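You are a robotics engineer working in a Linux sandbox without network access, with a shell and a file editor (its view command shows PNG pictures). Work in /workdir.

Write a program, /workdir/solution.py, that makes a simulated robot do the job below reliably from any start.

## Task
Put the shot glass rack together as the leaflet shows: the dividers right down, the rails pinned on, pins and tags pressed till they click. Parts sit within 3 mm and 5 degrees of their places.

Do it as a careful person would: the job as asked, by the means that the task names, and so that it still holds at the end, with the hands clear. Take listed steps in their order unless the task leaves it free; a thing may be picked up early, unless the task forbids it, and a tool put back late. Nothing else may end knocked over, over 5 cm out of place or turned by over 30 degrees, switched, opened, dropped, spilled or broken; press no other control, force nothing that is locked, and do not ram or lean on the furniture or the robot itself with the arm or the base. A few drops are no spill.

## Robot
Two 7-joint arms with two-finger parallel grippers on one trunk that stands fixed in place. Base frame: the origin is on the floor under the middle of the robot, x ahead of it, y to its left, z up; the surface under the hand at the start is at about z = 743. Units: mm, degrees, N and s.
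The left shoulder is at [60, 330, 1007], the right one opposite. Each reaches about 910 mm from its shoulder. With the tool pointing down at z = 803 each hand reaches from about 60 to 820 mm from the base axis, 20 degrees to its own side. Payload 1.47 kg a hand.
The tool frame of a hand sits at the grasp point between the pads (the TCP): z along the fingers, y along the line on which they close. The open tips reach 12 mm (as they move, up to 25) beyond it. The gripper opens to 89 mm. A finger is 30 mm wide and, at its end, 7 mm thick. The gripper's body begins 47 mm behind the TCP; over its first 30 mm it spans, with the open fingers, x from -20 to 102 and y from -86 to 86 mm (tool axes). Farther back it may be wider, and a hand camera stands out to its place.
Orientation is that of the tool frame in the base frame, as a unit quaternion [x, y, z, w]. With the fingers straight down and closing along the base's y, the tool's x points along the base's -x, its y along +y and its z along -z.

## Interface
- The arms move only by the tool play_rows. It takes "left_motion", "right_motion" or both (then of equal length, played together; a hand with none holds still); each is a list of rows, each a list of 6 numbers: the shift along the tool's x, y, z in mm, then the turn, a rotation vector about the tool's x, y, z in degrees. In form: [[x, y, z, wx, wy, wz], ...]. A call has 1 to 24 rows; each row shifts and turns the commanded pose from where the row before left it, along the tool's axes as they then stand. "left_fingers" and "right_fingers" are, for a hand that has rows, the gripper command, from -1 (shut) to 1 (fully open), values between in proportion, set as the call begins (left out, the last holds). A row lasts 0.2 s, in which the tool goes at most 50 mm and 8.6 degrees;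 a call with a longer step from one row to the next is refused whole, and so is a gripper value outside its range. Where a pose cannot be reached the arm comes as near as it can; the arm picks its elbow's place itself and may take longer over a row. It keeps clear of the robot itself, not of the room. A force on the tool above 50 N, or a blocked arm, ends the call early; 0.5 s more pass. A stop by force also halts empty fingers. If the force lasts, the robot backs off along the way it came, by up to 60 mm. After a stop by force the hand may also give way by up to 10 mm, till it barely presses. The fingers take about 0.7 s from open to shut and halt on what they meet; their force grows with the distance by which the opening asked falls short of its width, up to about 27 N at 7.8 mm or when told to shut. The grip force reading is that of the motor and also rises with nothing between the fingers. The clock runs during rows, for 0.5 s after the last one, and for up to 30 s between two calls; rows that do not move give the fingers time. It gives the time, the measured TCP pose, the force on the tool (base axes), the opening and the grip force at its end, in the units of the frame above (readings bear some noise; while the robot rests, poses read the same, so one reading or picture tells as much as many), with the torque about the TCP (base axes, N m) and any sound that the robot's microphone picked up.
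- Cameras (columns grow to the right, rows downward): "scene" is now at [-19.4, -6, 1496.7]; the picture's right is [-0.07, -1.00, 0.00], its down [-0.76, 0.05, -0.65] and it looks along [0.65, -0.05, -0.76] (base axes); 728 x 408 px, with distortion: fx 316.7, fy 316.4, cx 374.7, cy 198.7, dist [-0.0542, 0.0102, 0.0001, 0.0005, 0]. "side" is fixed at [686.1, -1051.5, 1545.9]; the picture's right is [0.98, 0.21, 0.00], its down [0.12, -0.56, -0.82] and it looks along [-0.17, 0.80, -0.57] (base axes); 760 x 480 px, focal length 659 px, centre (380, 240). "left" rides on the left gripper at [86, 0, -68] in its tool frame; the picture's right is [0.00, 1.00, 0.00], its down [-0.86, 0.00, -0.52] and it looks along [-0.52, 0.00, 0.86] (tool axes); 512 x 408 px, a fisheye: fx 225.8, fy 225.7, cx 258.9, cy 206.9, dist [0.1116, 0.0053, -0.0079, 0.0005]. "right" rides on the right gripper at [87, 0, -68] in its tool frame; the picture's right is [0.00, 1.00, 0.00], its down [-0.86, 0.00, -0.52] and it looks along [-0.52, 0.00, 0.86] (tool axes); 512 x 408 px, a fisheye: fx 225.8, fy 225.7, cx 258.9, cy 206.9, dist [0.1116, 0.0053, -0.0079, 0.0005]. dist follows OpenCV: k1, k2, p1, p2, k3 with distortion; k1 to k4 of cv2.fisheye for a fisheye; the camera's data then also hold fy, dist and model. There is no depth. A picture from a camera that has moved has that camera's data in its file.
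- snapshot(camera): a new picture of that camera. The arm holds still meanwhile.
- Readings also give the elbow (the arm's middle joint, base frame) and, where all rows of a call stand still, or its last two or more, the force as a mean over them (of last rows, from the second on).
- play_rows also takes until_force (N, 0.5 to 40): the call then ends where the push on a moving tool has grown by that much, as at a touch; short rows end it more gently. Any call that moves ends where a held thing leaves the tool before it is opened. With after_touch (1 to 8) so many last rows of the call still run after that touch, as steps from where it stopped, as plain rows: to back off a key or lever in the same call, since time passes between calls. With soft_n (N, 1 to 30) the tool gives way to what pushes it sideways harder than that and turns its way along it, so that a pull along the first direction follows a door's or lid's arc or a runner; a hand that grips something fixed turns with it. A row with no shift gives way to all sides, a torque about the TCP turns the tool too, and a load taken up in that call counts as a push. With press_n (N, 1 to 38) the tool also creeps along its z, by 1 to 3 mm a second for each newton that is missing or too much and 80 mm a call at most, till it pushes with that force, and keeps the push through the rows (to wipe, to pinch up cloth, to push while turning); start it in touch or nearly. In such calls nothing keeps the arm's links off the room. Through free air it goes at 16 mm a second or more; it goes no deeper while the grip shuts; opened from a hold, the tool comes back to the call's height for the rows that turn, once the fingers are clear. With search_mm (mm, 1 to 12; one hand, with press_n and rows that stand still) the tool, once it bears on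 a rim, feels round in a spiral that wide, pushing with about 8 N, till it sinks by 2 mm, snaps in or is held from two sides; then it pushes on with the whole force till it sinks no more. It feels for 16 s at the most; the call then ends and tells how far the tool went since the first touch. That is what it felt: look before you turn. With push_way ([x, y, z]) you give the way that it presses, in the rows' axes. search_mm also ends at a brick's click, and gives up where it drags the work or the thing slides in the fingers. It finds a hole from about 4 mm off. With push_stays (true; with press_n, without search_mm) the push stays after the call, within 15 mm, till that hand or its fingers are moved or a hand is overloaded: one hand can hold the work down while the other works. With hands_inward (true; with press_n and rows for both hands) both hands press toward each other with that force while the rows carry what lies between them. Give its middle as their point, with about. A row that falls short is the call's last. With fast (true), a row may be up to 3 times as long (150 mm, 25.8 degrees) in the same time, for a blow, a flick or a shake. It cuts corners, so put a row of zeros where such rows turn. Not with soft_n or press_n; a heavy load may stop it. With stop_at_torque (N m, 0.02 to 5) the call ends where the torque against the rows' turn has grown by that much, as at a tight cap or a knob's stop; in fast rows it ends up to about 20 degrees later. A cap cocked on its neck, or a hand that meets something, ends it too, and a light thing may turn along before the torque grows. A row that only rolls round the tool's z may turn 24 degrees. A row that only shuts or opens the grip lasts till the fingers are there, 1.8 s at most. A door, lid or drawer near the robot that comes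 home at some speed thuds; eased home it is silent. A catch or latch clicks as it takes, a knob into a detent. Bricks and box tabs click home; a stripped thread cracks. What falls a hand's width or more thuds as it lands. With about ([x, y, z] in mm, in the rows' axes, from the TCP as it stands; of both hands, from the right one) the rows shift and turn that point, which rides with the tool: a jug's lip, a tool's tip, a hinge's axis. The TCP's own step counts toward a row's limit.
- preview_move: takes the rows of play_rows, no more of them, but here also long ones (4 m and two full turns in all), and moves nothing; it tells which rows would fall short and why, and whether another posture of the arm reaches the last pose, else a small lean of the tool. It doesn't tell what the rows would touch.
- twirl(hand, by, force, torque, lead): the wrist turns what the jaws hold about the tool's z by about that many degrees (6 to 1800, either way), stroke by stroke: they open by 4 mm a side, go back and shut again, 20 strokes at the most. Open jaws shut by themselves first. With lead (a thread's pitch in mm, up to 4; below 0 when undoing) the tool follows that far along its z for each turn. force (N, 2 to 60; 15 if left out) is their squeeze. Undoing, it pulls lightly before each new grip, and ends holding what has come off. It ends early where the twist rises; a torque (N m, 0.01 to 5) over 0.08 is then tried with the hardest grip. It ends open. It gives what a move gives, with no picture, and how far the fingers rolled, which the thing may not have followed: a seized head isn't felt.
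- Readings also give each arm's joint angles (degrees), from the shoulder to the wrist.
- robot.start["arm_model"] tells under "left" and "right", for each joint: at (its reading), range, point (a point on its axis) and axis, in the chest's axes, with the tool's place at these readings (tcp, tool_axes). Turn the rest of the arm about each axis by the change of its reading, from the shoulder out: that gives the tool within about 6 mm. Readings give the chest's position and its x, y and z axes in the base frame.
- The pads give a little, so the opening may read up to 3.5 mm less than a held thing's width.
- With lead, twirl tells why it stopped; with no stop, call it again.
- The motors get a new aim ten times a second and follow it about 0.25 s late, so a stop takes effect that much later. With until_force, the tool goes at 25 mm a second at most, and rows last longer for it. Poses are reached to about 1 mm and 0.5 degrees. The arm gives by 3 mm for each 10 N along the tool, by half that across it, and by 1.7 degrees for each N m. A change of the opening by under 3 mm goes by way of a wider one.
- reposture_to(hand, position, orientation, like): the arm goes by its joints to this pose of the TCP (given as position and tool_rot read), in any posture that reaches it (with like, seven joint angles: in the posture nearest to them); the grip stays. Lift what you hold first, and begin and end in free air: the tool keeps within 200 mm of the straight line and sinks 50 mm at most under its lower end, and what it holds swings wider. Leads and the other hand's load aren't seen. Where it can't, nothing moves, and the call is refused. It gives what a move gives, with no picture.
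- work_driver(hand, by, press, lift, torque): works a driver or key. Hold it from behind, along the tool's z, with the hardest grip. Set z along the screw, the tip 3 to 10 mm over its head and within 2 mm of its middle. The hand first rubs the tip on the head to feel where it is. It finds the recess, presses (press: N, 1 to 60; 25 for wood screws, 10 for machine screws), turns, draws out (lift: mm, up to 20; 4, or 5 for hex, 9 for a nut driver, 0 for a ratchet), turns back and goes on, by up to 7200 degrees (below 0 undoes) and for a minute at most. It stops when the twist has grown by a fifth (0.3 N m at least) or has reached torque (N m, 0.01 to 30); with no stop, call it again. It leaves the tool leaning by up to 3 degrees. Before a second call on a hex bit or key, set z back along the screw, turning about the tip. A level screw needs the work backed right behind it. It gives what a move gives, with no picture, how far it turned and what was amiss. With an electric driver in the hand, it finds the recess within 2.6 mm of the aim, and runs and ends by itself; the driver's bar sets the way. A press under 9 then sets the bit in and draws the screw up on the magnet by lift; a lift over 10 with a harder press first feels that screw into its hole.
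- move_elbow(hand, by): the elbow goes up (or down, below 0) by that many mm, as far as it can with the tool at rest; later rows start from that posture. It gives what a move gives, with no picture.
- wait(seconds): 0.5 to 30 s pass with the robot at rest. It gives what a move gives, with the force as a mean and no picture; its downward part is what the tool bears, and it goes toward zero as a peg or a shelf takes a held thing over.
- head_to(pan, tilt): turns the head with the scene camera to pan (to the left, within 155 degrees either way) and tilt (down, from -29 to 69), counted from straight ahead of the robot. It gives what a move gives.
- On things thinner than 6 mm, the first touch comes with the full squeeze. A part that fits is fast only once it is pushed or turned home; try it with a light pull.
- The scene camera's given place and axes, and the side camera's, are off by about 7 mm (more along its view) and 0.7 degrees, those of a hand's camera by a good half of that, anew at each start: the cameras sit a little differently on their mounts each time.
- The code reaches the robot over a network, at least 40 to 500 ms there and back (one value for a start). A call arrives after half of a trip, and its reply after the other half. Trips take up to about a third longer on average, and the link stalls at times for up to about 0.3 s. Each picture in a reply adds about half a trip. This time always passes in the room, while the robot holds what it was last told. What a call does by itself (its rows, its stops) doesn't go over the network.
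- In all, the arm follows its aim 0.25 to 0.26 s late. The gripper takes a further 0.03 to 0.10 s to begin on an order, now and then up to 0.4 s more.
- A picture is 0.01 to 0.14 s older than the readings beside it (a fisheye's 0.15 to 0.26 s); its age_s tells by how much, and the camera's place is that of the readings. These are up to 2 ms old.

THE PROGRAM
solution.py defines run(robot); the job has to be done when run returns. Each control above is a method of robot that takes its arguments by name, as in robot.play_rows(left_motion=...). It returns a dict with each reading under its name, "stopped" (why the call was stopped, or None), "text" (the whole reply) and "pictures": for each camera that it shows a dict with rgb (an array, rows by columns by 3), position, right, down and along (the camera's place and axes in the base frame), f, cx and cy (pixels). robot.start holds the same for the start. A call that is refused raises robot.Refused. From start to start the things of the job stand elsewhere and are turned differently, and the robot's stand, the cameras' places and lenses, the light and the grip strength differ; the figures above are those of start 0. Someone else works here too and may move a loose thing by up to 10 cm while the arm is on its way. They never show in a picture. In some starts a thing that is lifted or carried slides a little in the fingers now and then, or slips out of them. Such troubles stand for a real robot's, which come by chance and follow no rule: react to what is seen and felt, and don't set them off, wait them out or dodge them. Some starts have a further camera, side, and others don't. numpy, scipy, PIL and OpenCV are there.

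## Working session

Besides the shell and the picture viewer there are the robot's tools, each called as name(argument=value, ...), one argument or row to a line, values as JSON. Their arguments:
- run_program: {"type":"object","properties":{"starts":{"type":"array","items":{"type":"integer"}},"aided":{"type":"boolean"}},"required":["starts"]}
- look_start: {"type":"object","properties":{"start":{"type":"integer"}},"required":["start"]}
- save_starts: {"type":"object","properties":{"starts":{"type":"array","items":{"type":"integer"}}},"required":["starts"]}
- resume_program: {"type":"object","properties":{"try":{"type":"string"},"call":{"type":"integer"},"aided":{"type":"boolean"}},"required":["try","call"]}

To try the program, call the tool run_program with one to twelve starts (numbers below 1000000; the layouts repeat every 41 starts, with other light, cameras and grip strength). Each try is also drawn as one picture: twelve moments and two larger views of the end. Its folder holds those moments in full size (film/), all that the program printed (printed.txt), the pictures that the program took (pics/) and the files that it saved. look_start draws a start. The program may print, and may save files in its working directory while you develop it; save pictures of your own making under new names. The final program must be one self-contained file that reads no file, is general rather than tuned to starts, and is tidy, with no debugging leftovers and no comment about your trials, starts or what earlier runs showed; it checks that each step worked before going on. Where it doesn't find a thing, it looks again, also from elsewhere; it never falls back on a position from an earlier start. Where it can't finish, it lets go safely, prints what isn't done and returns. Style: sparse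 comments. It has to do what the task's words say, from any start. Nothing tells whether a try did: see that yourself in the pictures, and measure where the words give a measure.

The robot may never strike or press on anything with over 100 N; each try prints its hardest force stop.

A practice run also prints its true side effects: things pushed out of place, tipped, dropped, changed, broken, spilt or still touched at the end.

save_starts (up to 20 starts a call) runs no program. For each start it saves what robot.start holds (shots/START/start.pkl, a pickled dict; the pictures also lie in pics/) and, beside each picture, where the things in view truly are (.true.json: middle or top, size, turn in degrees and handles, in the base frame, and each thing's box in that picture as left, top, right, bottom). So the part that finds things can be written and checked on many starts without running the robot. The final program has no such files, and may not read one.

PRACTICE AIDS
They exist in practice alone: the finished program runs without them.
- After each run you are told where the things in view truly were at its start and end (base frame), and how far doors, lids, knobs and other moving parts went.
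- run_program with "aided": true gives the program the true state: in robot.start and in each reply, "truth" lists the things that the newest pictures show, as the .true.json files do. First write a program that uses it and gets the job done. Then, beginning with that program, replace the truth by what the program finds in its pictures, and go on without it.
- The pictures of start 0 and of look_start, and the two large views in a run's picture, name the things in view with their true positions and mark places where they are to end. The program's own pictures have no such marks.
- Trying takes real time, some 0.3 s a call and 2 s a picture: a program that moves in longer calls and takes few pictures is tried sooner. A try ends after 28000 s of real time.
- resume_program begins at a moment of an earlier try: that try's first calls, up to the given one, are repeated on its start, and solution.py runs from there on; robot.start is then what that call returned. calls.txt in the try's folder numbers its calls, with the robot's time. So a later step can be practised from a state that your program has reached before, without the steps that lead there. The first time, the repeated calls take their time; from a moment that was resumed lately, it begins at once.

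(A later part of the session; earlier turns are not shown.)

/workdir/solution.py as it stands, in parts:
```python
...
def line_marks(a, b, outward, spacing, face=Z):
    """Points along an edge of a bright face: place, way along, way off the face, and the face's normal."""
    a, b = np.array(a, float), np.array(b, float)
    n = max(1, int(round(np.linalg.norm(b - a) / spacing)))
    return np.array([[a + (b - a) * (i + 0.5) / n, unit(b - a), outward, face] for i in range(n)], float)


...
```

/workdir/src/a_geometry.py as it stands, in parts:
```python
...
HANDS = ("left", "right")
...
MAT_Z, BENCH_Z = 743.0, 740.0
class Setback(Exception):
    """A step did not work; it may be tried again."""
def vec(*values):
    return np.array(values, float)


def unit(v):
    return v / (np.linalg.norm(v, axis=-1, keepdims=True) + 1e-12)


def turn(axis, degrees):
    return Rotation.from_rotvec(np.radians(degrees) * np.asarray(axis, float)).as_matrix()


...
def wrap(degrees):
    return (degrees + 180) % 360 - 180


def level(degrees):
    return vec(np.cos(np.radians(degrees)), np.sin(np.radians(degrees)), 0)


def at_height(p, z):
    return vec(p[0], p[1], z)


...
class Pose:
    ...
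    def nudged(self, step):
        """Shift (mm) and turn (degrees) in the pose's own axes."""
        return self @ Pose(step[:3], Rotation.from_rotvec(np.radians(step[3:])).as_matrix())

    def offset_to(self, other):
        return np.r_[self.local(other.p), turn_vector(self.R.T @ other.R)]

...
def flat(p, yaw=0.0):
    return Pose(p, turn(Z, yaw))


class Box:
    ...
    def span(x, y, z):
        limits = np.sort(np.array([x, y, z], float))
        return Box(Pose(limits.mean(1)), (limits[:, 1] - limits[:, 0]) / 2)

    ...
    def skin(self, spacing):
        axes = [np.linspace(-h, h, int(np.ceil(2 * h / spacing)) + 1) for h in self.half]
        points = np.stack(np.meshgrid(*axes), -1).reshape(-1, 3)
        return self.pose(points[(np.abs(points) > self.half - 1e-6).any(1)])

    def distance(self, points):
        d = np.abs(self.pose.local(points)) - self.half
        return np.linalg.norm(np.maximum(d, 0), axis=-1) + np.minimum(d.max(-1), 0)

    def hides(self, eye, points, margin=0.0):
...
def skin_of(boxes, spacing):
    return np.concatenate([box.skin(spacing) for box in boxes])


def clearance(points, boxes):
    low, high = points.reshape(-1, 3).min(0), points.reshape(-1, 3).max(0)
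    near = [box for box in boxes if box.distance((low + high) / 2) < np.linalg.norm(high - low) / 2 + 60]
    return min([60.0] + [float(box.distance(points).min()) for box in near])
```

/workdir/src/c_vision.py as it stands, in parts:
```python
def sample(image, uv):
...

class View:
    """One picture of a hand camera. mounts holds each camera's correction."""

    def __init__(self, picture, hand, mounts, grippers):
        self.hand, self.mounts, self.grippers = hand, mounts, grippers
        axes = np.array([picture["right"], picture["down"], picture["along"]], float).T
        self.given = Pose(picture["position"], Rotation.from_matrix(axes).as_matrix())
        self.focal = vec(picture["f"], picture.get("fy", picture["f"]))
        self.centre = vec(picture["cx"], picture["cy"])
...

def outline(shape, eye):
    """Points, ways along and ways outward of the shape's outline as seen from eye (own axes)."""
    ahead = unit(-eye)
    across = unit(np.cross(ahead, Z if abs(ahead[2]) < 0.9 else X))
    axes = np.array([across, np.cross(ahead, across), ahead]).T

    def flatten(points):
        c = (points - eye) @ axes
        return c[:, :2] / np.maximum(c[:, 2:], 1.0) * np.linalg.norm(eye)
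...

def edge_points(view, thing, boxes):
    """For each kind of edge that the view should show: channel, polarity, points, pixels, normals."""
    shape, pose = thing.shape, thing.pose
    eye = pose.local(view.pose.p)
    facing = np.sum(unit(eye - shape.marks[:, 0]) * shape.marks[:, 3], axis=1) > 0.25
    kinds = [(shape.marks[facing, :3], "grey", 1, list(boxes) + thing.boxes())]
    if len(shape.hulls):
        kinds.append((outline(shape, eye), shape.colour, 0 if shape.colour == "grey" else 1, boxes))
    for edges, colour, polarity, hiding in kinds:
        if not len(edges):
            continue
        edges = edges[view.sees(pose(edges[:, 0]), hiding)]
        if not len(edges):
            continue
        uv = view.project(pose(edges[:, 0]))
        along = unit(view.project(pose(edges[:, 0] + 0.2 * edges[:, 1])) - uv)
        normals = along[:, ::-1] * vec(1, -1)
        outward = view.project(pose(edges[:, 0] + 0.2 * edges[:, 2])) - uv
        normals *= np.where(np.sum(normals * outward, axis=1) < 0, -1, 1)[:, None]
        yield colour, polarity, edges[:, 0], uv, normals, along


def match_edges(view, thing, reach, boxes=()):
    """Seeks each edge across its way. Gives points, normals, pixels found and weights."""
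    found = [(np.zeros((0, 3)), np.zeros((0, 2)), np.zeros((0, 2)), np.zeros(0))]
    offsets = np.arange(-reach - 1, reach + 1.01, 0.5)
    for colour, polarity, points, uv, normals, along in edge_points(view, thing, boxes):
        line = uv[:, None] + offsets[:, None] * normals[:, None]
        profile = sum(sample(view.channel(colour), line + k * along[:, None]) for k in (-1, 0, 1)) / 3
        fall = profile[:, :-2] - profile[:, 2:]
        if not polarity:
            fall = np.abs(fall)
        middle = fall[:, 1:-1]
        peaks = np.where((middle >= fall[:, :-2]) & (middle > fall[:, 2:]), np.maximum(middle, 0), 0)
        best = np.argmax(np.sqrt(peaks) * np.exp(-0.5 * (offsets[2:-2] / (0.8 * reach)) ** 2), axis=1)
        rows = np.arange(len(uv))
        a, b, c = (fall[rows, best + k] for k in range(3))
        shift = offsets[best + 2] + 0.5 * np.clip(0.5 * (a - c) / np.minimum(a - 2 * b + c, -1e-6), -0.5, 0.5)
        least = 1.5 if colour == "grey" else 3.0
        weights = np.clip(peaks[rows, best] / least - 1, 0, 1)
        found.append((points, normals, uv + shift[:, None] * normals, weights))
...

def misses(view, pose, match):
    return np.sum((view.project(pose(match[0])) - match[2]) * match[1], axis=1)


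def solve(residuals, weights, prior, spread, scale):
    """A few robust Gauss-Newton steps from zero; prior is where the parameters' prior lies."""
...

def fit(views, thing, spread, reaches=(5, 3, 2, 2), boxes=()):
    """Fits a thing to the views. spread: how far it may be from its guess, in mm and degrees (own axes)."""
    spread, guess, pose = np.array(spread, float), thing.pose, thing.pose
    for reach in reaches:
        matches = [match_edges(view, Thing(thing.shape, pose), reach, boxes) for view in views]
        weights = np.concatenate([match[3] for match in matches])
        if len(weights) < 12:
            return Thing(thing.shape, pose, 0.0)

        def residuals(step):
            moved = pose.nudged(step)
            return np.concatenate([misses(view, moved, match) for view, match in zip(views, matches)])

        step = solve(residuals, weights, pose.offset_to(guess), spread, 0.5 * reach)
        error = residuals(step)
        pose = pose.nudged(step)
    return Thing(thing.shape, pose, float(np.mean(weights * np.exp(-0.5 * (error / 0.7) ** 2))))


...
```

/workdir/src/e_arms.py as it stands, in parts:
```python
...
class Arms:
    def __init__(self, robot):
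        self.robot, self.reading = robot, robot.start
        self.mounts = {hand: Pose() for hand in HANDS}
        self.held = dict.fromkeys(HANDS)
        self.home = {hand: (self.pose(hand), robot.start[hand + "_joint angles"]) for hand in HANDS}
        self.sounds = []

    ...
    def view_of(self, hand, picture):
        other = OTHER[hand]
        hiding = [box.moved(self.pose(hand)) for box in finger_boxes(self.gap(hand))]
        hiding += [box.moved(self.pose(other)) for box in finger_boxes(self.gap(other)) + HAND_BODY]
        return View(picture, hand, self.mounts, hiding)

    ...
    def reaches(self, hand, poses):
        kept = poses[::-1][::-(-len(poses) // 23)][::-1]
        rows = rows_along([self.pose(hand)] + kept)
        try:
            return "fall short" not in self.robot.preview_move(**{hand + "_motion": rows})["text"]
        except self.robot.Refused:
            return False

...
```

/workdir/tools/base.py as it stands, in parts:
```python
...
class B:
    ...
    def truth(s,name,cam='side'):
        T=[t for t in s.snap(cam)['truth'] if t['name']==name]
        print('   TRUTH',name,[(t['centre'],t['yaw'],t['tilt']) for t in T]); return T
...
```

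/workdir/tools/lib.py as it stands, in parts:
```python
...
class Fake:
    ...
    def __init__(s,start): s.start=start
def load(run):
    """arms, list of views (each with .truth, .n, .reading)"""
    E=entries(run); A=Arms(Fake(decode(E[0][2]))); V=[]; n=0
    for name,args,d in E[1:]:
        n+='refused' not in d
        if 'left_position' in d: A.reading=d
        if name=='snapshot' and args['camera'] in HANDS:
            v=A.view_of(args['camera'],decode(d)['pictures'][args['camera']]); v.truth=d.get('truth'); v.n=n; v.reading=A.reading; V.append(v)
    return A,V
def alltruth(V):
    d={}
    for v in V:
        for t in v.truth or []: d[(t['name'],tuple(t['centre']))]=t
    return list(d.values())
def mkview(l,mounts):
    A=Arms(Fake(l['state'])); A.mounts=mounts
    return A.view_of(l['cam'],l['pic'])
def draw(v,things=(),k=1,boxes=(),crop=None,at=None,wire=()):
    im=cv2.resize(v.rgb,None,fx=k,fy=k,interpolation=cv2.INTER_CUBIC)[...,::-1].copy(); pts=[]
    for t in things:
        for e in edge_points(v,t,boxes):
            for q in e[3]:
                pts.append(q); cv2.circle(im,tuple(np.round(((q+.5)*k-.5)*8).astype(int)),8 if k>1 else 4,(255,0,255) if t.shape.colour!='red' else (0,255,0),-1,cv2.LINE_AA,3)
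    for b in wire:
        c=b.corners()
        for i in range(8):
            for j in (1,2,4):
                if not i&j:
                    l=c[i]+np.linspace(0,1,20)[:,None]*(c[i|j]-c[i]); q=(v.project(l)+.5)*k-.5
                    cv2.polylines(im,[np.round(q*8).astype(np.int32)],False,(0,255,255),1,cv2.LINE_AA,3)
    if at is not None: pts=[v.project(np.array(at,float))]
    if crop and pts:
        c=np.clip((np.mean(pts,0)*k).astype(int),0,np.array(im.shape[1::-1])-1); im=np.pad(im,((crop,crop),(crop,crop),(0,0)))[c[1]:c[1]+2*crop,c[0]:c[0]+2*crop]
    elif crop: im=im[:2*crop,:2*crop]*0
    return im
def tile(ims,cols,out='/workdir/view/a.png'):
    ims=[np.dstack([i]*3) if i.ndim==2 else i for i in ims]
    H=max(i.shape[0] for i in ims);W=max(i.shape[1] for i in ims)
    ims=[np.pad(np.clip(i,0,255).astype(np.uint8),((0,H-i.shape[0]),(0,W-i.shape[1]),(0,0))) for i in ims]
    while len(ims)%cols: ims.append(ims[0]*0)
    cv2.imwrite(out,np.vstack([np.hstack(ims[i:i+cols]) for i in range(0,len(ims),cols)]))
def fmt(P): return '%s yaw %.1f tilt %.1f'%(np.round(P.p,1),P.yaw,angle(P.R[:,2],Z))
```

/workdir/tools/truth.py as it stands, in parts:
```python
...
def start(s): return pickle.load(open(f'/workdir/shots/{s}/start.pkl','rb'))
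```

View /workdir/view/a.png

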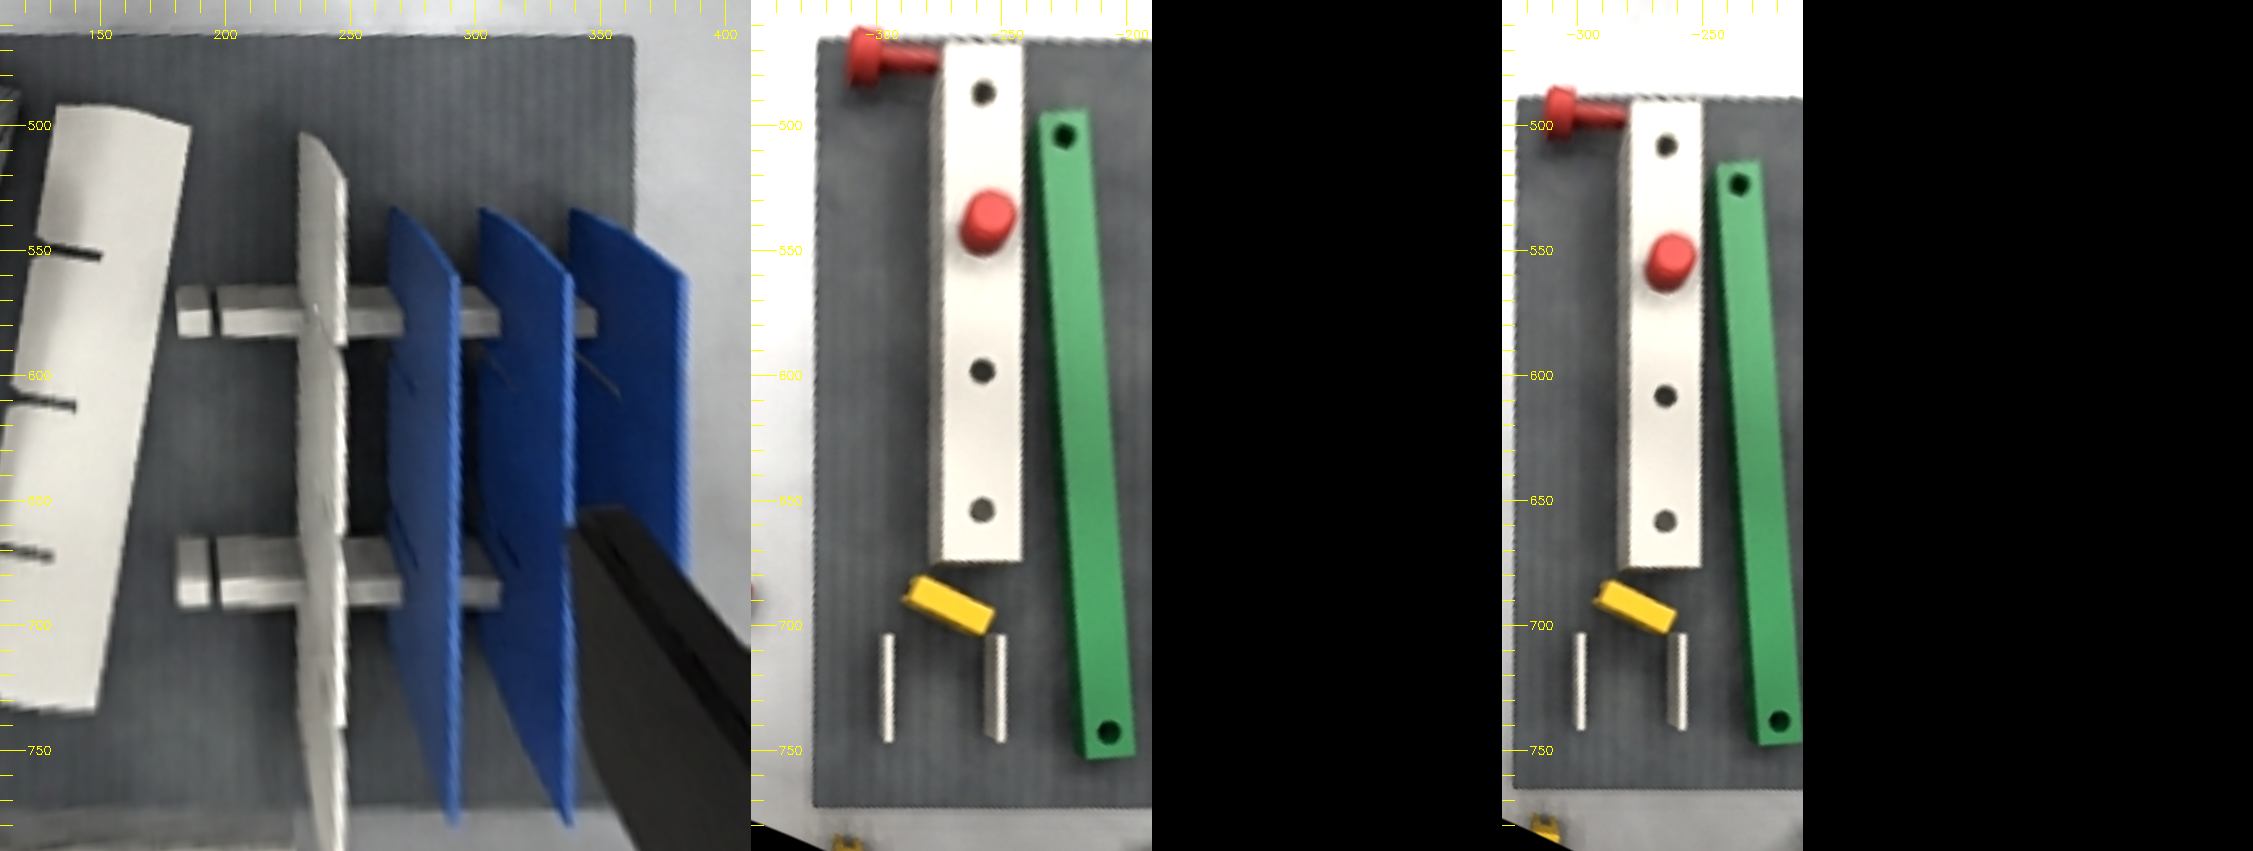

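```bash
cd /workdir && cat > src/b_parts.py <<'E'


def line_marks(a, b, outward, spacing, face=Z):
    """Points along an edge of a bright face: place, way along, way off the face, and the face's normal."""
    a, b = np.array(a, float), np.array(b, float)
    n = max(1, int(round(np.linalg.norm(b - a) / spacing)))
    return np.array([[a + (b - a) * (i + 0.5) / n, unit(b - a), outward, face] for i in range(n)], float)


def strip_marks(a, b, width, spacing):
    a, b = np.array(a, float), np.array(b, float)
    across = np.cross(unit(b - a), Z)
    return np.concatenate([line_marks(a + s * across * width / 2, b + s * across * width / 2, s * across, spacing)
                           for s in (-1, 1)])


def hole_marks(centre, radius, face=Z, count=14):
    return np.array([[centre + radius * level(a), level(a + 90), -level(a), face]
                     for a in np.arange(count) * 360 / count], float)


def rings(*profile, step=15):
    return np.array([r * level(a) + z * Z for r, z in profile for a in range(0, 360, step)])


def slab(corners, thickness):
    return np.array([(x, s * thickness / 2, z) for x, z in corners for s in (-1, 1)], float)


def frame_points(x, y, z, spacing):
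    return np.unique(Box(Pose(z * Z), (x, y, 0)).skin(spacing)[
        lambda_free], axis=0)


class Shape:
    """A kind of thing, z up as it is to end.

    boxes serve for clearance and hiding, hulls (convex pieces) for its outline, marks for its other edges.
    core and halo are points that do and do not show its colour; rests are the turns it may lie in.
    """

    def __init__(self, name, colour, boxes, hulls=(), marks=(), spacing=6.0, core=None, halo=None,
                 rests=(), yaws=(), spread=(4, 4, 3, 4, 4, 4)):
        self.name, self.colour, self.boxes, self.hulls, self.spacing = name, colour, boxes, hulls, spacing
        self.marks = np.concatenate(marks) if len(marks) else np.zeros((0, 4, 3))
        self.rests, self.yaws, self.spread = rests, yaws, spread
        self.corners = np.concatenate(hulls or [box.corners() for box in boxes])
        self.core, self.halo = core, halo
        if core is None:
            self.core = skin_of([Box(box.pose, np.maximum(box.half - 1.5, 0)) for box in boxes], 2 * spacing)
        if halo is None:
            around = skin_of([Box(box.pose, box.half + 5) for box in boxes], 2 * spacing)
            self.halo = around[np.min([box.distance(around) for box in boxes], axis=0) > 4.5]


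class Thing:
    def __init__(self, shape, pose, quality=1.0):
        self.shape, self.pose, self.quality = shape, pose, quality

    def moved(self, pose):
        return Thing(self.shape, pose @ self.pose, self.quality)

    def boxes(self):
        return [box.moved(self.pose) for box in self.shape.boxes]


def boxes_of(things):
    return [box for thing in things for box in thing.boxes()]


RACK_L, RACK_W, RACK_H, WALL, FLOOR, GRID = 124.0, 94.0, 60.0, 4.0, 5.0, 15.0
POST_X, POST_Y = 115.0, 85.0
MAT_X, MAT_Y = 154.0, 344.5
PLATE_H, RAIL_H, PIN_H, TAG_H = 27.0, 6.0, 18.5, 12.5


def border(x, y, z, spacing):
    ends = [(-x, -y, z), (x, -y, z), (x, y, z), (-x, y, z)]
    return np.concatenate([line_marks(a, b, np.cross(Z, unit(np.subtract(b, a))), spacing)
                           for a, b in zip(ends, ends[1:] + ends[:1])])


def mat_shape():
    """The mat with the fittings that stand on it and the leaflet behind it."""
    leaflet = Box(Pose((268, 0, 128), turn(Y, 36)), (4, 212, 166))
    boxes = [Box.span((-128, 58), (-299.5, -269.5), (0, 26)), leaflet, Box.span((205, 360), (-150, 150), (-3, 45)),
             Box.span((-MAT_X, MAT_X), (-MAT_Y, MAT_Y), (-3, 0))]
    boxes += [Box.span((85, 125), (y - 2, y + 2), (0, 18)) for y in (-274.5, -316.5)]
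    boxes += [Box.span((x - 5, x + 5), (161, 334), (0, 17)) for x in (-50, 50)]
    return Shape("mat", "dark", boxes, marks=[border(MAT_X, MAT_Y, 0, 12)], core=border(MAT_X - 5, MAT_Y - 5, 0, 15)[:, 0],
                 halo=border(MAT_X + 5, MAT_Y + 5, 0, 15)[:, 0], rests=[np.eye(3)], yaws=np.arange(-6, 6.1, 0.5),
                 spread=(5, 5, 0.1, 0.02, 0.02, 1))


def rack_shape(with_floor):
    marks, boxes = [], []
    for s in (-1, 1):
        x, y = s * (RACK_L - WALL / 2), s * (RACK_W - WALL / 2)
        marks += [strip_marks((-104, y, RACK_H), (104, y, RACK_H), WALL, 6),
                  strip_marks((x, -74, RACK_H), (x, 74, RACK_H), WALL, 5)]
        marks += [hole_marks(vec(s * POST_X, t * POST_Y, RACK_H), 4.5) for t in (-1, 1)]
        boxes += [Box.span((-RACK_L, RACK_L), (y - 2, y + 2), (0, RACK_H)),
                  Box.span((x - 2, x + 2), (-RACK_W, RACK_W), (0, RACK_H))]
        boxes += [Box(Pose((s * POST_X, t * POST_Y, RACK_H / 2)), (7, 7, RACK_H / 2)) for t in (-1, 1)]
    boxes.append(Box.span((-RACK_L, RACK_L), (-RACK_W, RACK_W), (0, FLOOR)))
    if with_floor:
        marks += [strip_marks((i * GRID, -5 * GRID, FLOOR), (i * GRID, 5 * GRID, FLOOR), 3.6, GRID) for i in range(-6, 7)]
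        marks += [strip_marks((-7 * GRID, i * GRID, FLOOR), (7 * GRID, i * GRID, FLOOR), 3.6, GRID) for i in range(-4, 5)]
    return Shape("rack", "rim", boxes, marks=marks, core=border(RACK_L - 2, RACK_W - 2, RACK_H, 9)[:, 0],
                 halo=border(RACK_L - 7, RACK_W - 7, RACK_H, 9)[:, 0], rests=[np.eye(3)], yaws=np.arange(0, 180, 1.5),
                 spread=(5, 5, 1.5, 0.5, 0.5, 3))


def divider_shape(name, colour, half, slots, slots_up):
    h, s = PLATE_H, 1 if slots_up else -1

    def piece(left, right, z):
        low, high = sorted((0, z))
        corners = [(left, low), (left, high), (right, low), (right, high)]
        return slab([(x - 4 * np.sign(x) * (abs(x) == half and level_z == -h), level_z) for x, level_z in corners], 3)

    cuts = [-half] + [x + side for x in slots for side in (-2, 2)] + [half]
    teeth = list(zip(cuts[::2], cuts[1::2]))
    hulls = [piece(-half, half, -s * h)] + [piece(a, b, s * h) for a, b in teeth]
    marks = [strip_marks((a + 4, 0, h), (b - 4, 0, h), 3, 6) for a, b in (teeth if slots_up else [(-half, half)])]
    return Shape(name, colour, [Box(Pose(), (half, 1.5, h))], hulls, marks, 6.5,
                 rests=[turn(X, tilt) for tilt in (0, 15, 30, 45, 60, 90)], yaws=np.arange(0, 360, 1.5),
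                 spread=(5, 4, 3, 6, 2, 2))


def rail_shape():
    body = Box(Pose(), (RACK_L, 9.5, RAIL_H))
    marks = [hole_marks(vec(s * POST_X, 0, t * RAIL_H), 4.5, t * Z) for s in (-1, 1) for t in (-1, 1)]
    return Shape("rail", "green", [body], [body.corners()], marks, 5,
                 rests=[np.eye(3), turn(X, 90)], yaws=np.arange(0, 180, 1.5), spread=(5, 4, 3, 3, 2, 2))


def pin_shape():
    boxes = [Box.span((-8, 8), (-8, 8), (6.5, PIN_H)), Box.span((-3.6, 3.6), (-3.6, 3.6), (-PIN_H, 6.5))]
    hulls = [rings((9, 6.5), (9, PIN_H - 2), (7, PIN_H)), rings((4, 6.5), (4, 5 - PIN_H), (1.5, -PIN_H))]
    core = np.concatenate([rings((7, 8), (7, 16), step=45), rings(*[(2, z) for z in range(-16, 6, 4)], step=90)])
    return Shape("pin", "red", boxes, hulls, spacing=2, core=core,
                 rests=[turn(X, tilt) for tilt in (0, 30, 60, 77, 90, 180)], yaws=np.arange(0, 360, 12),
                 spread=(4, 4, 4, 12, 12, 0.1))


def tag_shape():
    cap = Box.span((-15, 15), (-5, 5), (2.5, TAG_H))
    legs = [Box.span((-15, 15), (2.2 * s, 5 * s), (-TAG_H, 2.5)) for s in (-1, 1)]
    return Shape("tag", "yellow", [Box(Pose(), (15, 5, TAG_H))], [box.corners() for box in [cap] + legs], spacing=2,
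                 rests=[np.eye(3), turn(X, 90), turn(Y, 90)], yaws=np.arange(0, 180, 9), spread=(4, 4, 4, 8, 8, 8))


MAT, RACK, RACK_WITH_FLOOR = mat_shape(), rack_shape(False), rack_shape(True)
LONG = divider_shape("long divider", "cream", 119.5, (-60, 0, 60), True)
SHORT = divider_shape("short divider", "blue", 89.5, (-30, 30), False)
RAIL, PIN, TAG = rail_shape(), pin_shape(), tag_shape()
BENCH = Box.span((150, 1200), (-1200, 1200), (600, BENCH_Z))
E
python3 - <<'E'
import re
s=open('/workdir/src/b_parts.py').read()
s=re.sub(r"def frame_points.*?axis=0\)\n\n\n","",s,flags=re.S)
open('/workdir/src/b_parts.py','w').write(s)

s=open('/workdir/src/c_vision.py').read()
a=s.index('class View:'); b=s.index('def outline(')
s=s[:a]+'''class Camera:
    """What is learnt of a hand's camera: how it sits on its mount, and its colour cast."""

    def __init__(self, picture):
        self.mount = Pose()
        pixels = np.asarray(picture["rgb"], np.float32)[30:240, 60:-60].reshape(-1, 3)
        pixels = pixels[pixels.max(1) < 245]
        pixels = pixels[pixels.mean(1) >= np.median(pixels.mean(1))]
        self.cast = np.median(pixels / pixels.mean(1, keepdims=True), axis=0)


def blur(image, sigma):
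    return cv2.GaussianBlur(image.astype(np.float32), (0, 0), sigma)


class View:
    """One picture of a hand's camera; grippers are the boxes of the hands as they stood."""

    def __init__(self, picture, camera, grippers):
        self.camera, self.grippers = camera, grippers
        axes = np.array([picture["right"], picture["down"], picture["along"]], float).T
        self.given = Pose(picture["position"], Rotation.from_matrix(axes).as_matrix())
        self.focal = vec(picture["f"], picture.get("fy", picture["f"]))
        self.centre = vec(picture["cx"], picture["cy"])
        self.dist = np.array(picture["dist"], float)
        self.rgb = np.asarray(picture["rgb"])
        self.images = {}

    @property
    def pose(self):
        return self.given @ self.camera.mount

    def project(self, points):
        local, k = self.pose.local(points), self.dist
        r = np.hypot(local[..., 0], local[..., 1]) + 1e-9
        t = np.minimum(np.arctan2(r, local[..., 2]), 1.5)
        bent = t * (1 + t * t * (k[0] + t * t * (k[1] + t * t * (k[2] + t * t * k[3]))))
        return local[..., :2] * (bent / r)[..., None] * self.focal + self.centre

    def sees(self, points, boxes=()):
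        eye, uv = self.pose.p, self.project(points)
        seen = (np.linalg.norm(uv - self.centre, axis=-1) < 262) & (uv > 4).all(-1)
        seen &= (uv < vec(self.rgb.shape[1] - 5, self.rgb.shape[0] - 55)).all(-1)
        for hiding, margin in ((self.grippers, 1.5), (boxes, -0.3)):
            for box in hiding:
                if seen.any():
                    seen[seen] = ~box.hides(eye, points[seen], margin)
        return seen

    def channel(self, colour):
        """Brightness, or how far the colour stands out from grey."""
        if colour not in self.images:
            r, g, b = np.moveaxis(self.rgb / self.camera.cast, 2, 0)
            image = {"grey": lambda: 60 * np.log((r + g + b) / 3 + 25),
                     "light": lambda: np.maximum(np.maximum(r, g), b) + 15,
                     "cream": lambda: np.clip(3 * (np.minimum(r, g) - b), -15, 50),
                     "red": lambda: np.maximum(r - np.maximum(g, b) - np.maximum(g - b, 0), 0),
                     "yellow": lambda: np.maximum(np.minimum(r, g) - b - 0.5 * np.maximum(r - 1.4 * g, 0), 0),
                     "green": lambda: np.maximum(g - np.maximum(r, b), 0),
                     "blue": lambda: np.maximum(b - np.maximum(r, g), 0)}[colour]()
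            self.images[colour] = blur(image, 0.9 if colour == "cream" else 0.6)
        return self.images[colour]

    def mask(self, colour):
        """From 0 to 1, where the picture looks like a thing of that colour."""
        if (colour, "mask") not in self.images:
            grey, light = self.channel("grey"), self.channel("light")
            if colour == "dark":
                mask = (blur(grey, 9) - grey) / 6
            elif colour == "rim":
                mask = (grey - blur(grey, 2.5)) / 4
            elif colour == "cream":
                mask = np.minimum((self.channel(colour) / light - 0.04) / 0.06, (0.2 - self.channel("yellow") / light) / 0.05)
                mask = np.minimum(mask, (0.1 - self.channel("green") / light) / 0.03)
            else:
                mask = (self.channel(colour) / light - (0.16 if colour in ("green", "blue") else 0.2)) / 0.12
            self.images[colour, "mask"] = np.clip(mask, 0, 1).astype(np.float32)
        return self.images[colour, "mask"]


'''+s[b:]
a=s.index('def edge_points('); b=s.index('def misses(')
s=s[:a]+'''def edge_points(view, thing, boxes):
    """For each kind of edge that the view should show: channel, points, pixels, normals and sure polarity."""
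    shape, pose = thing.shape, thing.pose
    eye = pose.local(view.pose.p)
    facing = np.sum(unit(eye - shape.marks[:, 0]) * shape.marks[:, 3], axis=1) > 0.25
    kinds = [("grey", shape.marks[facing, :3], list(boxes) + thing.boxes())]
    if shape.hulls:
        kinds.append((shape.colour, outline(shape, eye), boxes))
    for colour, edges, hiding in kinds:
        edges = edges[view.sees(pose(edges[:, 0]), hiding)] if len(edges) else edges
        if len(edges):
            uv = view.project(pose(edges[:, 0]))
            normals = unit(view.project(pose(edges[:, 0] + 0.2 * edges[:, 1])) - uv)[:, ::-1] * vec(1, -1)
            outward = view.project(pose(edges[:, 0] + 0.2 * edges[:, 2])) - uv
            normals *= np.where(np.sum(normals * outward, axis=1) < 0, -1, 1)[:, None]
            # Beyond an edge whose side is turned away, the ground may be brighter or darker.
            sure = (colour != "grey") | (np.sum(edges[:, 2] * (eye - edges[:, 0]), axis=1) > 0)
            yield colour, edges[:, 0], uv, normals, sure


def match_edges(view, thing, reach, boxes=()):
    """Seeks each edge across its way. Gives points, normals, pixels found and weights."""
    found = [(np.zeros((0, 3)), np.zeros((0, 2)), np.zeros((0, 2)), np.zeros(0))]
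    offsets = np.arange(-reach - 1, reach + 1.01, 0.5)
    for colour, points, uv, normals, sure in edge_points(view, thing, boxes):
        line = uv[:, None] + offsets[:, None] * normals[:, None]
        along = normals[:, None, ::-1] * vec(1, -1)
        profile = sum(sample(view.channel(colour), line + k * along) for k in (-1, 0, 1)) / 3
        fall = profile[:, :-2] - profile[:, 2:]
        if reach <= 2:
            fall[~sure] = np.abs(fall[~sure])
        middle = fall[:, 1:-1]
        peaks = np.where((middle >= fall[:, :-2]) & (middle > fall[:, 2:]), np.maximum(middle, 0), 0)
        best = np.argmax(np.sqrt(peaks) * np.exp(-0.5 * (offsets[2:-2] / (0.8 * reach)) ** 2), axis=1)
        rows = np.arange(len(uv))
        a, b, c = (fall[rows, best + k] for k in range(3))
        shift = offsets[best + 2] + 0.5 * np.clip(0.5 * (a - c) / np.minimum(a - 2 * b + c, -1e-6), -0.5, 0.5)
        weights = np.clip(peaks[rows, best] / (1.5 if colour == "grey" else 2.5) - 1, 0, 1)
        found.append((points, normals, uv + shift[:, None] * normals, weights))
    return tuple(np.concatenate(part) for part in zip(*found))


'''+s[b:]
a=s.index('def fit(')
s=s[:a]+'''def fit(views, thing, boxes=(), spread=None, reaches=(5, 3, 2, 2)):
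    """Fits a thing to the views. spread: how far it may be from its guess, in mm and degrees (own axes)."""
    spread, guess, pose = vec(*(spread or thing.shape.spread)), thing.pose, thing.pose
    for reach in reaches:
        matches = [match_edges(view, Thing(thing.shape, pose), reach, boxes) for view in views]
        weights = np.concatenate([match[3] for match in matches])
        if weights.sum() < 12:
            return Thing(thing.shape, pose, 0.0)

        def residuals(step):
            moved = pose.nudged(step)
            return np.concatenate([misses(view, moved, match) for view, match in zip(views, matches)])

        step = solve(residuals, weights, pose.offset_to(guess), spread, 0.5 * reach)
        error = residuals(step)
        pose = pose.nudged(step)
    return Thing(thing.shape, pose, float(np.mean(weights * np.exp(-0.5 * (error / 0.9) ** 2))))


def calibrate(views, rack):
    """Fits the cameras' mounts and the pose of the rack, which stands on the mat."""
    # Each view is fitted alone first, as the mounts may be off by more than an edge search reaches.
    alone = [fit([view], Thing(RACK_WITH_FLOOR, rack), spread=(5, 5, 5, 1, 1, 2), reaches=(6, 4, 3, 3)) for view in views]
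    kept = [(view, match_edges(view, thing, 2.5)) for view, thing in zip(views, alone) if thing.quality > 0.55]
    cameras = list({view.camera: None for view in views})
    if any(sum(view.camera is camera for view, _ in kept) < 3 for camera in cameras):
        raise Setback("the rack is not clear enough to check the cameras on")
    weights = np.concatenate([match[3] for _, match in kept])
    spread = np.r_[20, 20, 0.1, 0.05, 0.05, 5, np.tile([5, 5, 5, 1, 1, 1], len(cameras))]
    for scale in (8, 4, 2, 1, 0.6):
        before = [camera.mount for camera in cameras]

        def residuals(step):
            for camera, mount, nudge in zip(cameras, before, step[6:].reshape(-1, 6)):
                camera.mount = mount.nudged(nudge)
            return np.concatenate([misses(view, rack.nudged(step[:6]), match) for view, match in kept])

        resting = flat(at_height(rack.p, MAT_Z), rack.yaw)
        prior = np.concatenate([rack.offset_to(resting)] + [mount.offset_to(Pose()) for mount in before])
        step = solve(residuals, weights, prior, spread, scale)
        error = residuals(step)
        rack = rack.nudged(step[:6])
    return rack, float(np.median(np.abs(error[weights > 0.5])))
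'''
open('/workdir/src/c_vision.py','w').write(s)

s=open('/workdir/src/e_arms.py').read()
s=s.replace("self.mounts = {hand: Pose() for hand in HANDS}","self.cameras = {}")
s=s.replace("        return View(picture, hand, self.mounts, hiding)","        if hand not in self.cameras:\n            self.cameras[hand] = Camera(picture)\n        return View(picture, self.cameras[hand], hiding)")
open('/workdir/src/e_arms.py','w').write(s)
s=open('/workdir/tools/lib.py').read()
s=s.replace("for q in e[3]:","for q in e[2]:").replace("def mkview(l,mounts):\n    A=Arms(Fake(l['state'])); A.mounts=mounts","def mkview(l,cams):\n    A=Arms(Fake(l['state'])); A.cameras=cams")
s=s.replace("V=[]; n=0","V=[]; n=0\n    if first:\n        for h in HANDS: A.view_of(h,A.reading['pictures'][h])").replace("def load(run):","def load(run,first=False):")
open('/workdir/tools/lib.py','w').write(s)
E
cat > src/d_search.py <<'E'


CELL = 2.5


def evidence(views, colour, low, high, boxes):
    """On a grid in space, the share of the views that show the colour there."""
    count = np.ceil((high - low) / CELL).astype(int) + 1
    rows, columns = np.indices(count[:2]).astype(np.float32) / 4
    axes = [low[i] + 4 * CELL * np.arange(count[i] // 4 + 2) for i in (0, 1)]
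    plane = np.stack(np.meshgrid(*axes, [0.0], indexing="ij"), -1)[:, :, 0]

    def spread_out(coarse):
        return cv2.remap(coarse.astype(np.float32), columns, rows, cv2.INTER_LINEAR)

    shown, seen = np.zeros((2, count[2], *count[:2]), np.float32)
    for view in views:
        for k in range(count[2]):
            points = plane + (low[2] + k * CELL) * Z
            if k % 4 == 0:
                nearness = np.minimum(250 / np.linalg.norm(points - view.pose.p, axis=-1), 1) ** 2
                weight = spread_out(view.sees(points + min(1.5, count[2] - 1) * CELL * Z, boxes) * nearness)
            shown[k] += weight * cv2.remap(view.mask(colour), spread_out(view.project(points)), None, cv2.INTER_LINEAR)
            seen[k] += weight
    return (shown / (seen + 0.03)) ** 2


def stances(shape, floors):
    """Each way that the shape may rest: its turn and the height of its middle."""
    for rest in shape.rests:
        depth = 0 if shape is MAT else -(shape.corners @ rest.T)[:, 2].min()
        yaws = shape.yaws
        if abs(rest[2, 2]) > 0.99:
            yaws = yaws[:1] if shape is PIN else yaws[yaws < 180]
        yield from ((turn(Z, yaw) @ rest, floor + depth) for floor in floors for yaw in yaws)


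def guesses(views, shape, centre, half, boxes, floors):
    """Poses at which the shape's colour fills it, best first."""
    ways = list(stances(shape, floors))
    heights = np.array([(shape.core @ R.T)[:, 2] + z for R, z in ways])
    margin = int(np.linalg.norm(np.r_[shape.core, shape.halo] * vec(1, 1, shape.hulls != ()), axis=1).max() / CELL) + 2
    reach = vec(*half, 0) + margin * CELL
    low, high = at_height(centre - reach, heights.min()), at_height(centre + reach, heights.max())
    grid = evidence(views, shape.colour, low, high, boxes)
    rows, columns = np.array(grid.shape[1:]) - 2 * margin
    strides, values = np.array([grid.shape[2], 1, grid[0].size]), grid.ravel()
    found = []
    for R, z in ways:
        core, halo = (np.round((points @ R.T + (z - low[2]) * Z) / CELL).astype(int) + (margin, margin, 0)
                      for points in (shape.core, shape.halo))
        halo = halo[(halo[:, 2] >= core[:, 2].min()) & (halo[:, 2] <= core[:, 2].max())]
        rough = sum(grid[k, i:i + rows, j:j + columns] for i, j, k in core[::len(core) // 9]).ravel()
        cells = np.flatnonzero(rough > max(1.5, 0.6 * rough.max()))
        if len(cells) > 800:
            cells = cells[np.argpartition(rough[cells], -800)[-800:]]
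        starts = (cells // columns * strides[0] + cells % columns)[:, None]
        scores = values[starts + core @ strides].mean(1) - 0.8 * values[starts + halo @ strides].mean(1)
        for best in np.argsort(-scores)[:40]:
            cell = vec(cells[best] // columns + margin, cells[best] % columns + margin, 0)
            found.append((float(scores[best]), at_height(low + CELL * cell, z), R))
    return sorted(found, key=lambda guess: -guess[0])


def best_views(views, point, boxes=(), count=4):
    around = point + 12 * np.r_[np.eye(3), -np.eye(3)[:2]]
    worth = [view.sees(around, boxes).mean() / np.linalg.norm(view.pose.p - point) for view in views]
    return [views[i] for i in np.argsort(worth)[::-1][:count] if worth[i] > 0]


def search(views, shape, centre, half, boxes=(), floors=(MAT_Z,), count=1, tries=6):
    """Up to count things of this shape within half of centre, the clearest first."""
    left = [guess for guess in guesses(views, shape, centre, half, boxes, floors) if guess[0] > 0.1]
    telling = shape.core[[0, len(shape.core) // 2, -1]] * vec(shape is not PIN, shape is not PIN, 1)
    things = []
    while left and len(things) < count + 1:
        tried, fitted = [], []
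        first = left[0][1]
        near = best_views(views, first, boxes) if shape.hulls else views
        for score, p, R in left:
            points = Pose(p, R)(telling)
            if len(tried) < tries and np.linalg.norm(p - first) < 25 and score > 0.6 * left[0][0] \
                    and all(np.abs(points - other).max() > 4 for other in tried):
                tried.append(points)
                fitted.append(fit(near, Thing(shape, Pose(p, R)), list(boxes) + boxes_of(things)))
        thing = max(fitted, key=lambda candidate: candidate.quality)
        thing.score = left[0][0]
        places = np.array([p for _, p, _ in left])
        apart = np.min([box.distance(places) for box in thing.boxes()], axis=0) > (8 if shape.hulls else 150)
        left = [guess for guess, keep in zip(left, apart & (np.linalg.norm(places - first, axis=1) > 8)) if keep]
        if all(clearance(thing.pose.p, other.boxes()) > 3 for other in things):
            things.append(thing)
    return sorted(things, key=lambda thing: -thing.quality)
E
cat > tools/t_search.py <<'E'
exec(open('/workdir/tools/lib.py').read())
NAME={'rack':'shot glass rack','rail':'top rail','pin':'push pin','tag':'rack tag'}
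def cmp(th,T):
    c=[t for t in T if t['name']==NAME.get(th.shape.name,th.shape.name)]
    if not c: return ''
    t=min(c,key=lambda t:np.linalg.norm(th.pose.p-t['centre']))
    return 'err %s true y%d t%d'%(np.round(th.pose.p-t['centre']),t['yaw'],t['tilt'])
for s in sys.argv[1].split(','):
    A,V=load('008_start'+s,True); T=alltruth(V[2:]); print('==',s)
    def S(views,shape,*a,**k):
        t=time.time(); r=search(views,shape,*a,**k)
        for th in r: print('  %-13s q%.2f s%.2f'%(shape.name,th.quality,th.score),fmt(th.pose),cmp(th,T))
        print('  time %.1f'%(time.time()-t)); return r
    rack=S([V[7],V[16]],RACK,vec(620,30,0),(200,250))[0]
    p,e=calibrate(V[1:4]+V[8:12],rack.pose); rack=Thing(RACK,p); print(fmt(p),e)
    mat=S([V[7],V[16],V[15],V[6]],MAT,vec(650,20,0),(120,200))[0]
    hide=rack.boxes()+mat.boxes()[:2]
    m=mat.pose.p
    if 'd' in sys.argv[2]:
        S(V[4:8]+V[1:4],LONG,m+vec(0,200,0),(200,200),hide,count=2)
        S(V[4:8]+V[1:4],SHORT,m+vec(0,200,0),(200,200),hide,count=3)
    if 'r' in sys.argv[2]: S(V[12:],RAIL,m+vec(0,-200,0),(200,200),hide,count=2)
    if 'p' in sys.argv[2]:
        S(V[12:],PIN,m+vec(0,-270,0),(350,250),hide,count=4,floors=(741.5,745))
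        S(V[12:],TAG,m+vec(0,-270,0),(350,250),hide,count=2,floors=(741.5,745))
E
python3 tools/t_search.py 3 drp
```

```text
== 3
  rack          q0.37 s0.35 [ 530.2 -147.1  743.3] yaw 90.5 tilt 0.1 err [ -53. -144.  -30.] true y165 t0
  rack          q0.27 s0.30 [546.1 188.9 742.2] yaw 90.0 tilt 0.1 err [-37. 192. -31.] true y165 t0
  time 1.5Traceback (most recent call last):
  File "/workdir/tools/t_search.py", line 15, in <module>
    p,e=calibrate(V[1:4]+V[8:12],rack.pose); rack=Thing(RACK,p); print(fmt(p),e)
        ~~~~~~~~~^^^^^^^^^^^^^^^^^^^^^^^^^^
  File "/workdir/src/c_vision.py", line 208, in calibrate
    raise Setback("the rack is not clear enough to check the cameras on")
Setback: the rack is not clear enough to check the cameras on
```

```bash
cd /workdir && python3 -c "
exec(open('tools/lib.py').read())
from tools.truth import *
A,V=load('008_start3',True)
v=V[7]
tile([draw(v),v.mask('rim')*255,v.mask('dark')*255,v.mask('cream')*255,v.mask('blue')*255,V[16].mask('rim')*255],3)
for s in range(0,41):
    d=start(s); A=Arms(Fake(d)); T=[t for t in truth(s) if t['name']=='shot glass rack'][0]
    if abs(d['left_position'][1])>300: continue
    v=A.view_of('left',d['pictures']['left'])
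    r=search([v],RACK,vec(620,30,0),(200,250))
    print(s,['q%.2f s%.2f %s %.0f'%(t.quality,t.score,np.round(t.pose.p-T['centre']+30*Z),wrap(2*(t.pose.yaw-T['yaw']))/2) for t in r])
"
```

```text
0 ['q0.81 s0.59 [-3.  4. -1.] 0', 'q0.22 s0.13 [111. 255.  -0.] -33']
1 ['q0.53 s0.39 [ 22. -33.   0.] 89', 'q0.29 s0.26 [ -79. -316.    0.] 9']
2 ['q0.45 s0.47 [-79.  49.  -1.] 3', 'q0.26 s0.32 [ -46. -287.    0.] -88']
3 ['q0.89 s0.53 [-2. -4. -1.] 0', 'q0.21 s0.20 [ -2. 248.  -0.] 23']
4 ['q0.87 s0.64 [-4. -0.  1.] -1', 'q0.34 s0.38 [-76. 312.   1.] -7']
5 ['q0.91 s0.46 [-3.  0. -1.] -1', 'q0.29 s0.32 [ -73. -299.    0.] -8']
6 ['q0.47 s0.40 [-72. -97.  -0.] 72', 'q0.46 s0.48 [-73. 197.  -0.] 72']
7 ['q0.41 s0.44 [ -92. -116.    0.] -17', 'q0.35 s0.21 [178. 102.   0.] 89']
8 ['q0.48 s0.38 [ -63. -147.   -0.] 13', 'q0.44 s0.34 [-62. 201.  -0.] 13']
9 ['q0.54 s0.44 [-6. -3.  0.] 0']
10 ['q0.81 s0.61 [-7. -2.  2.] -1', 'q0.27 s0.17 [ 26. 278.   0.] -83']
11 ['q0.76 s0.51 [ 1.  5. -0.] -0', 'q0.25 s0.24 [-70. 319.   0.] 83']
13 ['q0.41 s0.40 [-115.  -12.    0.] -6', 'q0.35 s0.32 [-89. 264.   0.] 83']
14 ['q0.43 s0.46 [-121. -116.    0.] -5', 'q0.35 s0.22 [140.  48.  -0.] -89']
16 ['q0.80 s0.62 [ 3. -1.  0.] 0']
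17 ['q0.86 s0.43 [ 2.  5. -1.] -0', 'q0.20 s0.17 [-82. 306.   0.] -75']
19 ['q0.53 s0.41 [ -78. -168.   -0.] -2', 'q0.49 s0.39 [-75. 178.   0.] -2']
20 ['q0.66 s0.49 [-3. -4.  0.] 1', 'q0.29 s0.20 [-101. -267.   -0.] 8']
22 ['q0.46 s0.50 [-85. 156.   0.] -82', 'q0.38 s0.35 [ -82. -143.   -0.] -82']
23 ['q0.84 s0.47 [-3. -5. -1.] 0', 'q0.30 s0.24 [ -64. -334.    1.] 71']
24 ['q0.80 s0.62 [-5. -5.  0.] -0', 'q0.28 s0.19 [ -50. -245.   -0.] -71']
26 ['q0.69 s0.42 [-2.  4.  0.] -1']
27 ['q0.48 s0.41 [-37. -85.   0.] -0', 'q0.46 s0.46 [-46. 201.  -1.] 7']
28 ['q0.91 s0.66 [ 3. -0.  1.] 0', 'q0.18 s0.14 [-27. 249.  -0.] 84']
29 ['q0.50 s0.42 [-93. -62.  -0.] 76', 'q0.33 s0.21 [-93. 212.  -0.] 77']
31 ['q0.45 s0.41 [ -65. -148.    0.] 4', 'q0.39 s0.36 [-65. 147.   0.] 4']
34 ['q0.44 s0.24 [ -51. -224.   -1.] 87', 'q0.43 s0.49 [-81.  66.  -1.] -3']
35 ['q0.54 s0.53 [-80.  -7.   0.] -0', 'q0.34 s0.17 [171. 168.  -0.] -30']
37 ['q0.59 s0.45 [48. 55. -0.] -90', 'q0.33 s0.30 [ -34. -262.    0.] -80']
38 ['q0.67 s0.52 [ 7. -9.  1.] -0', 'q0.21 s0.29 [-25. 270.   0.] -88']
39 ['q0.87 s0.53 [-4.  1. -1.] 0', 'q0.37 s0.32 [-44. 247.  -0.] -1']
40 ['q0.81 s0.63 [ 3.  0. -0.] -0']
```

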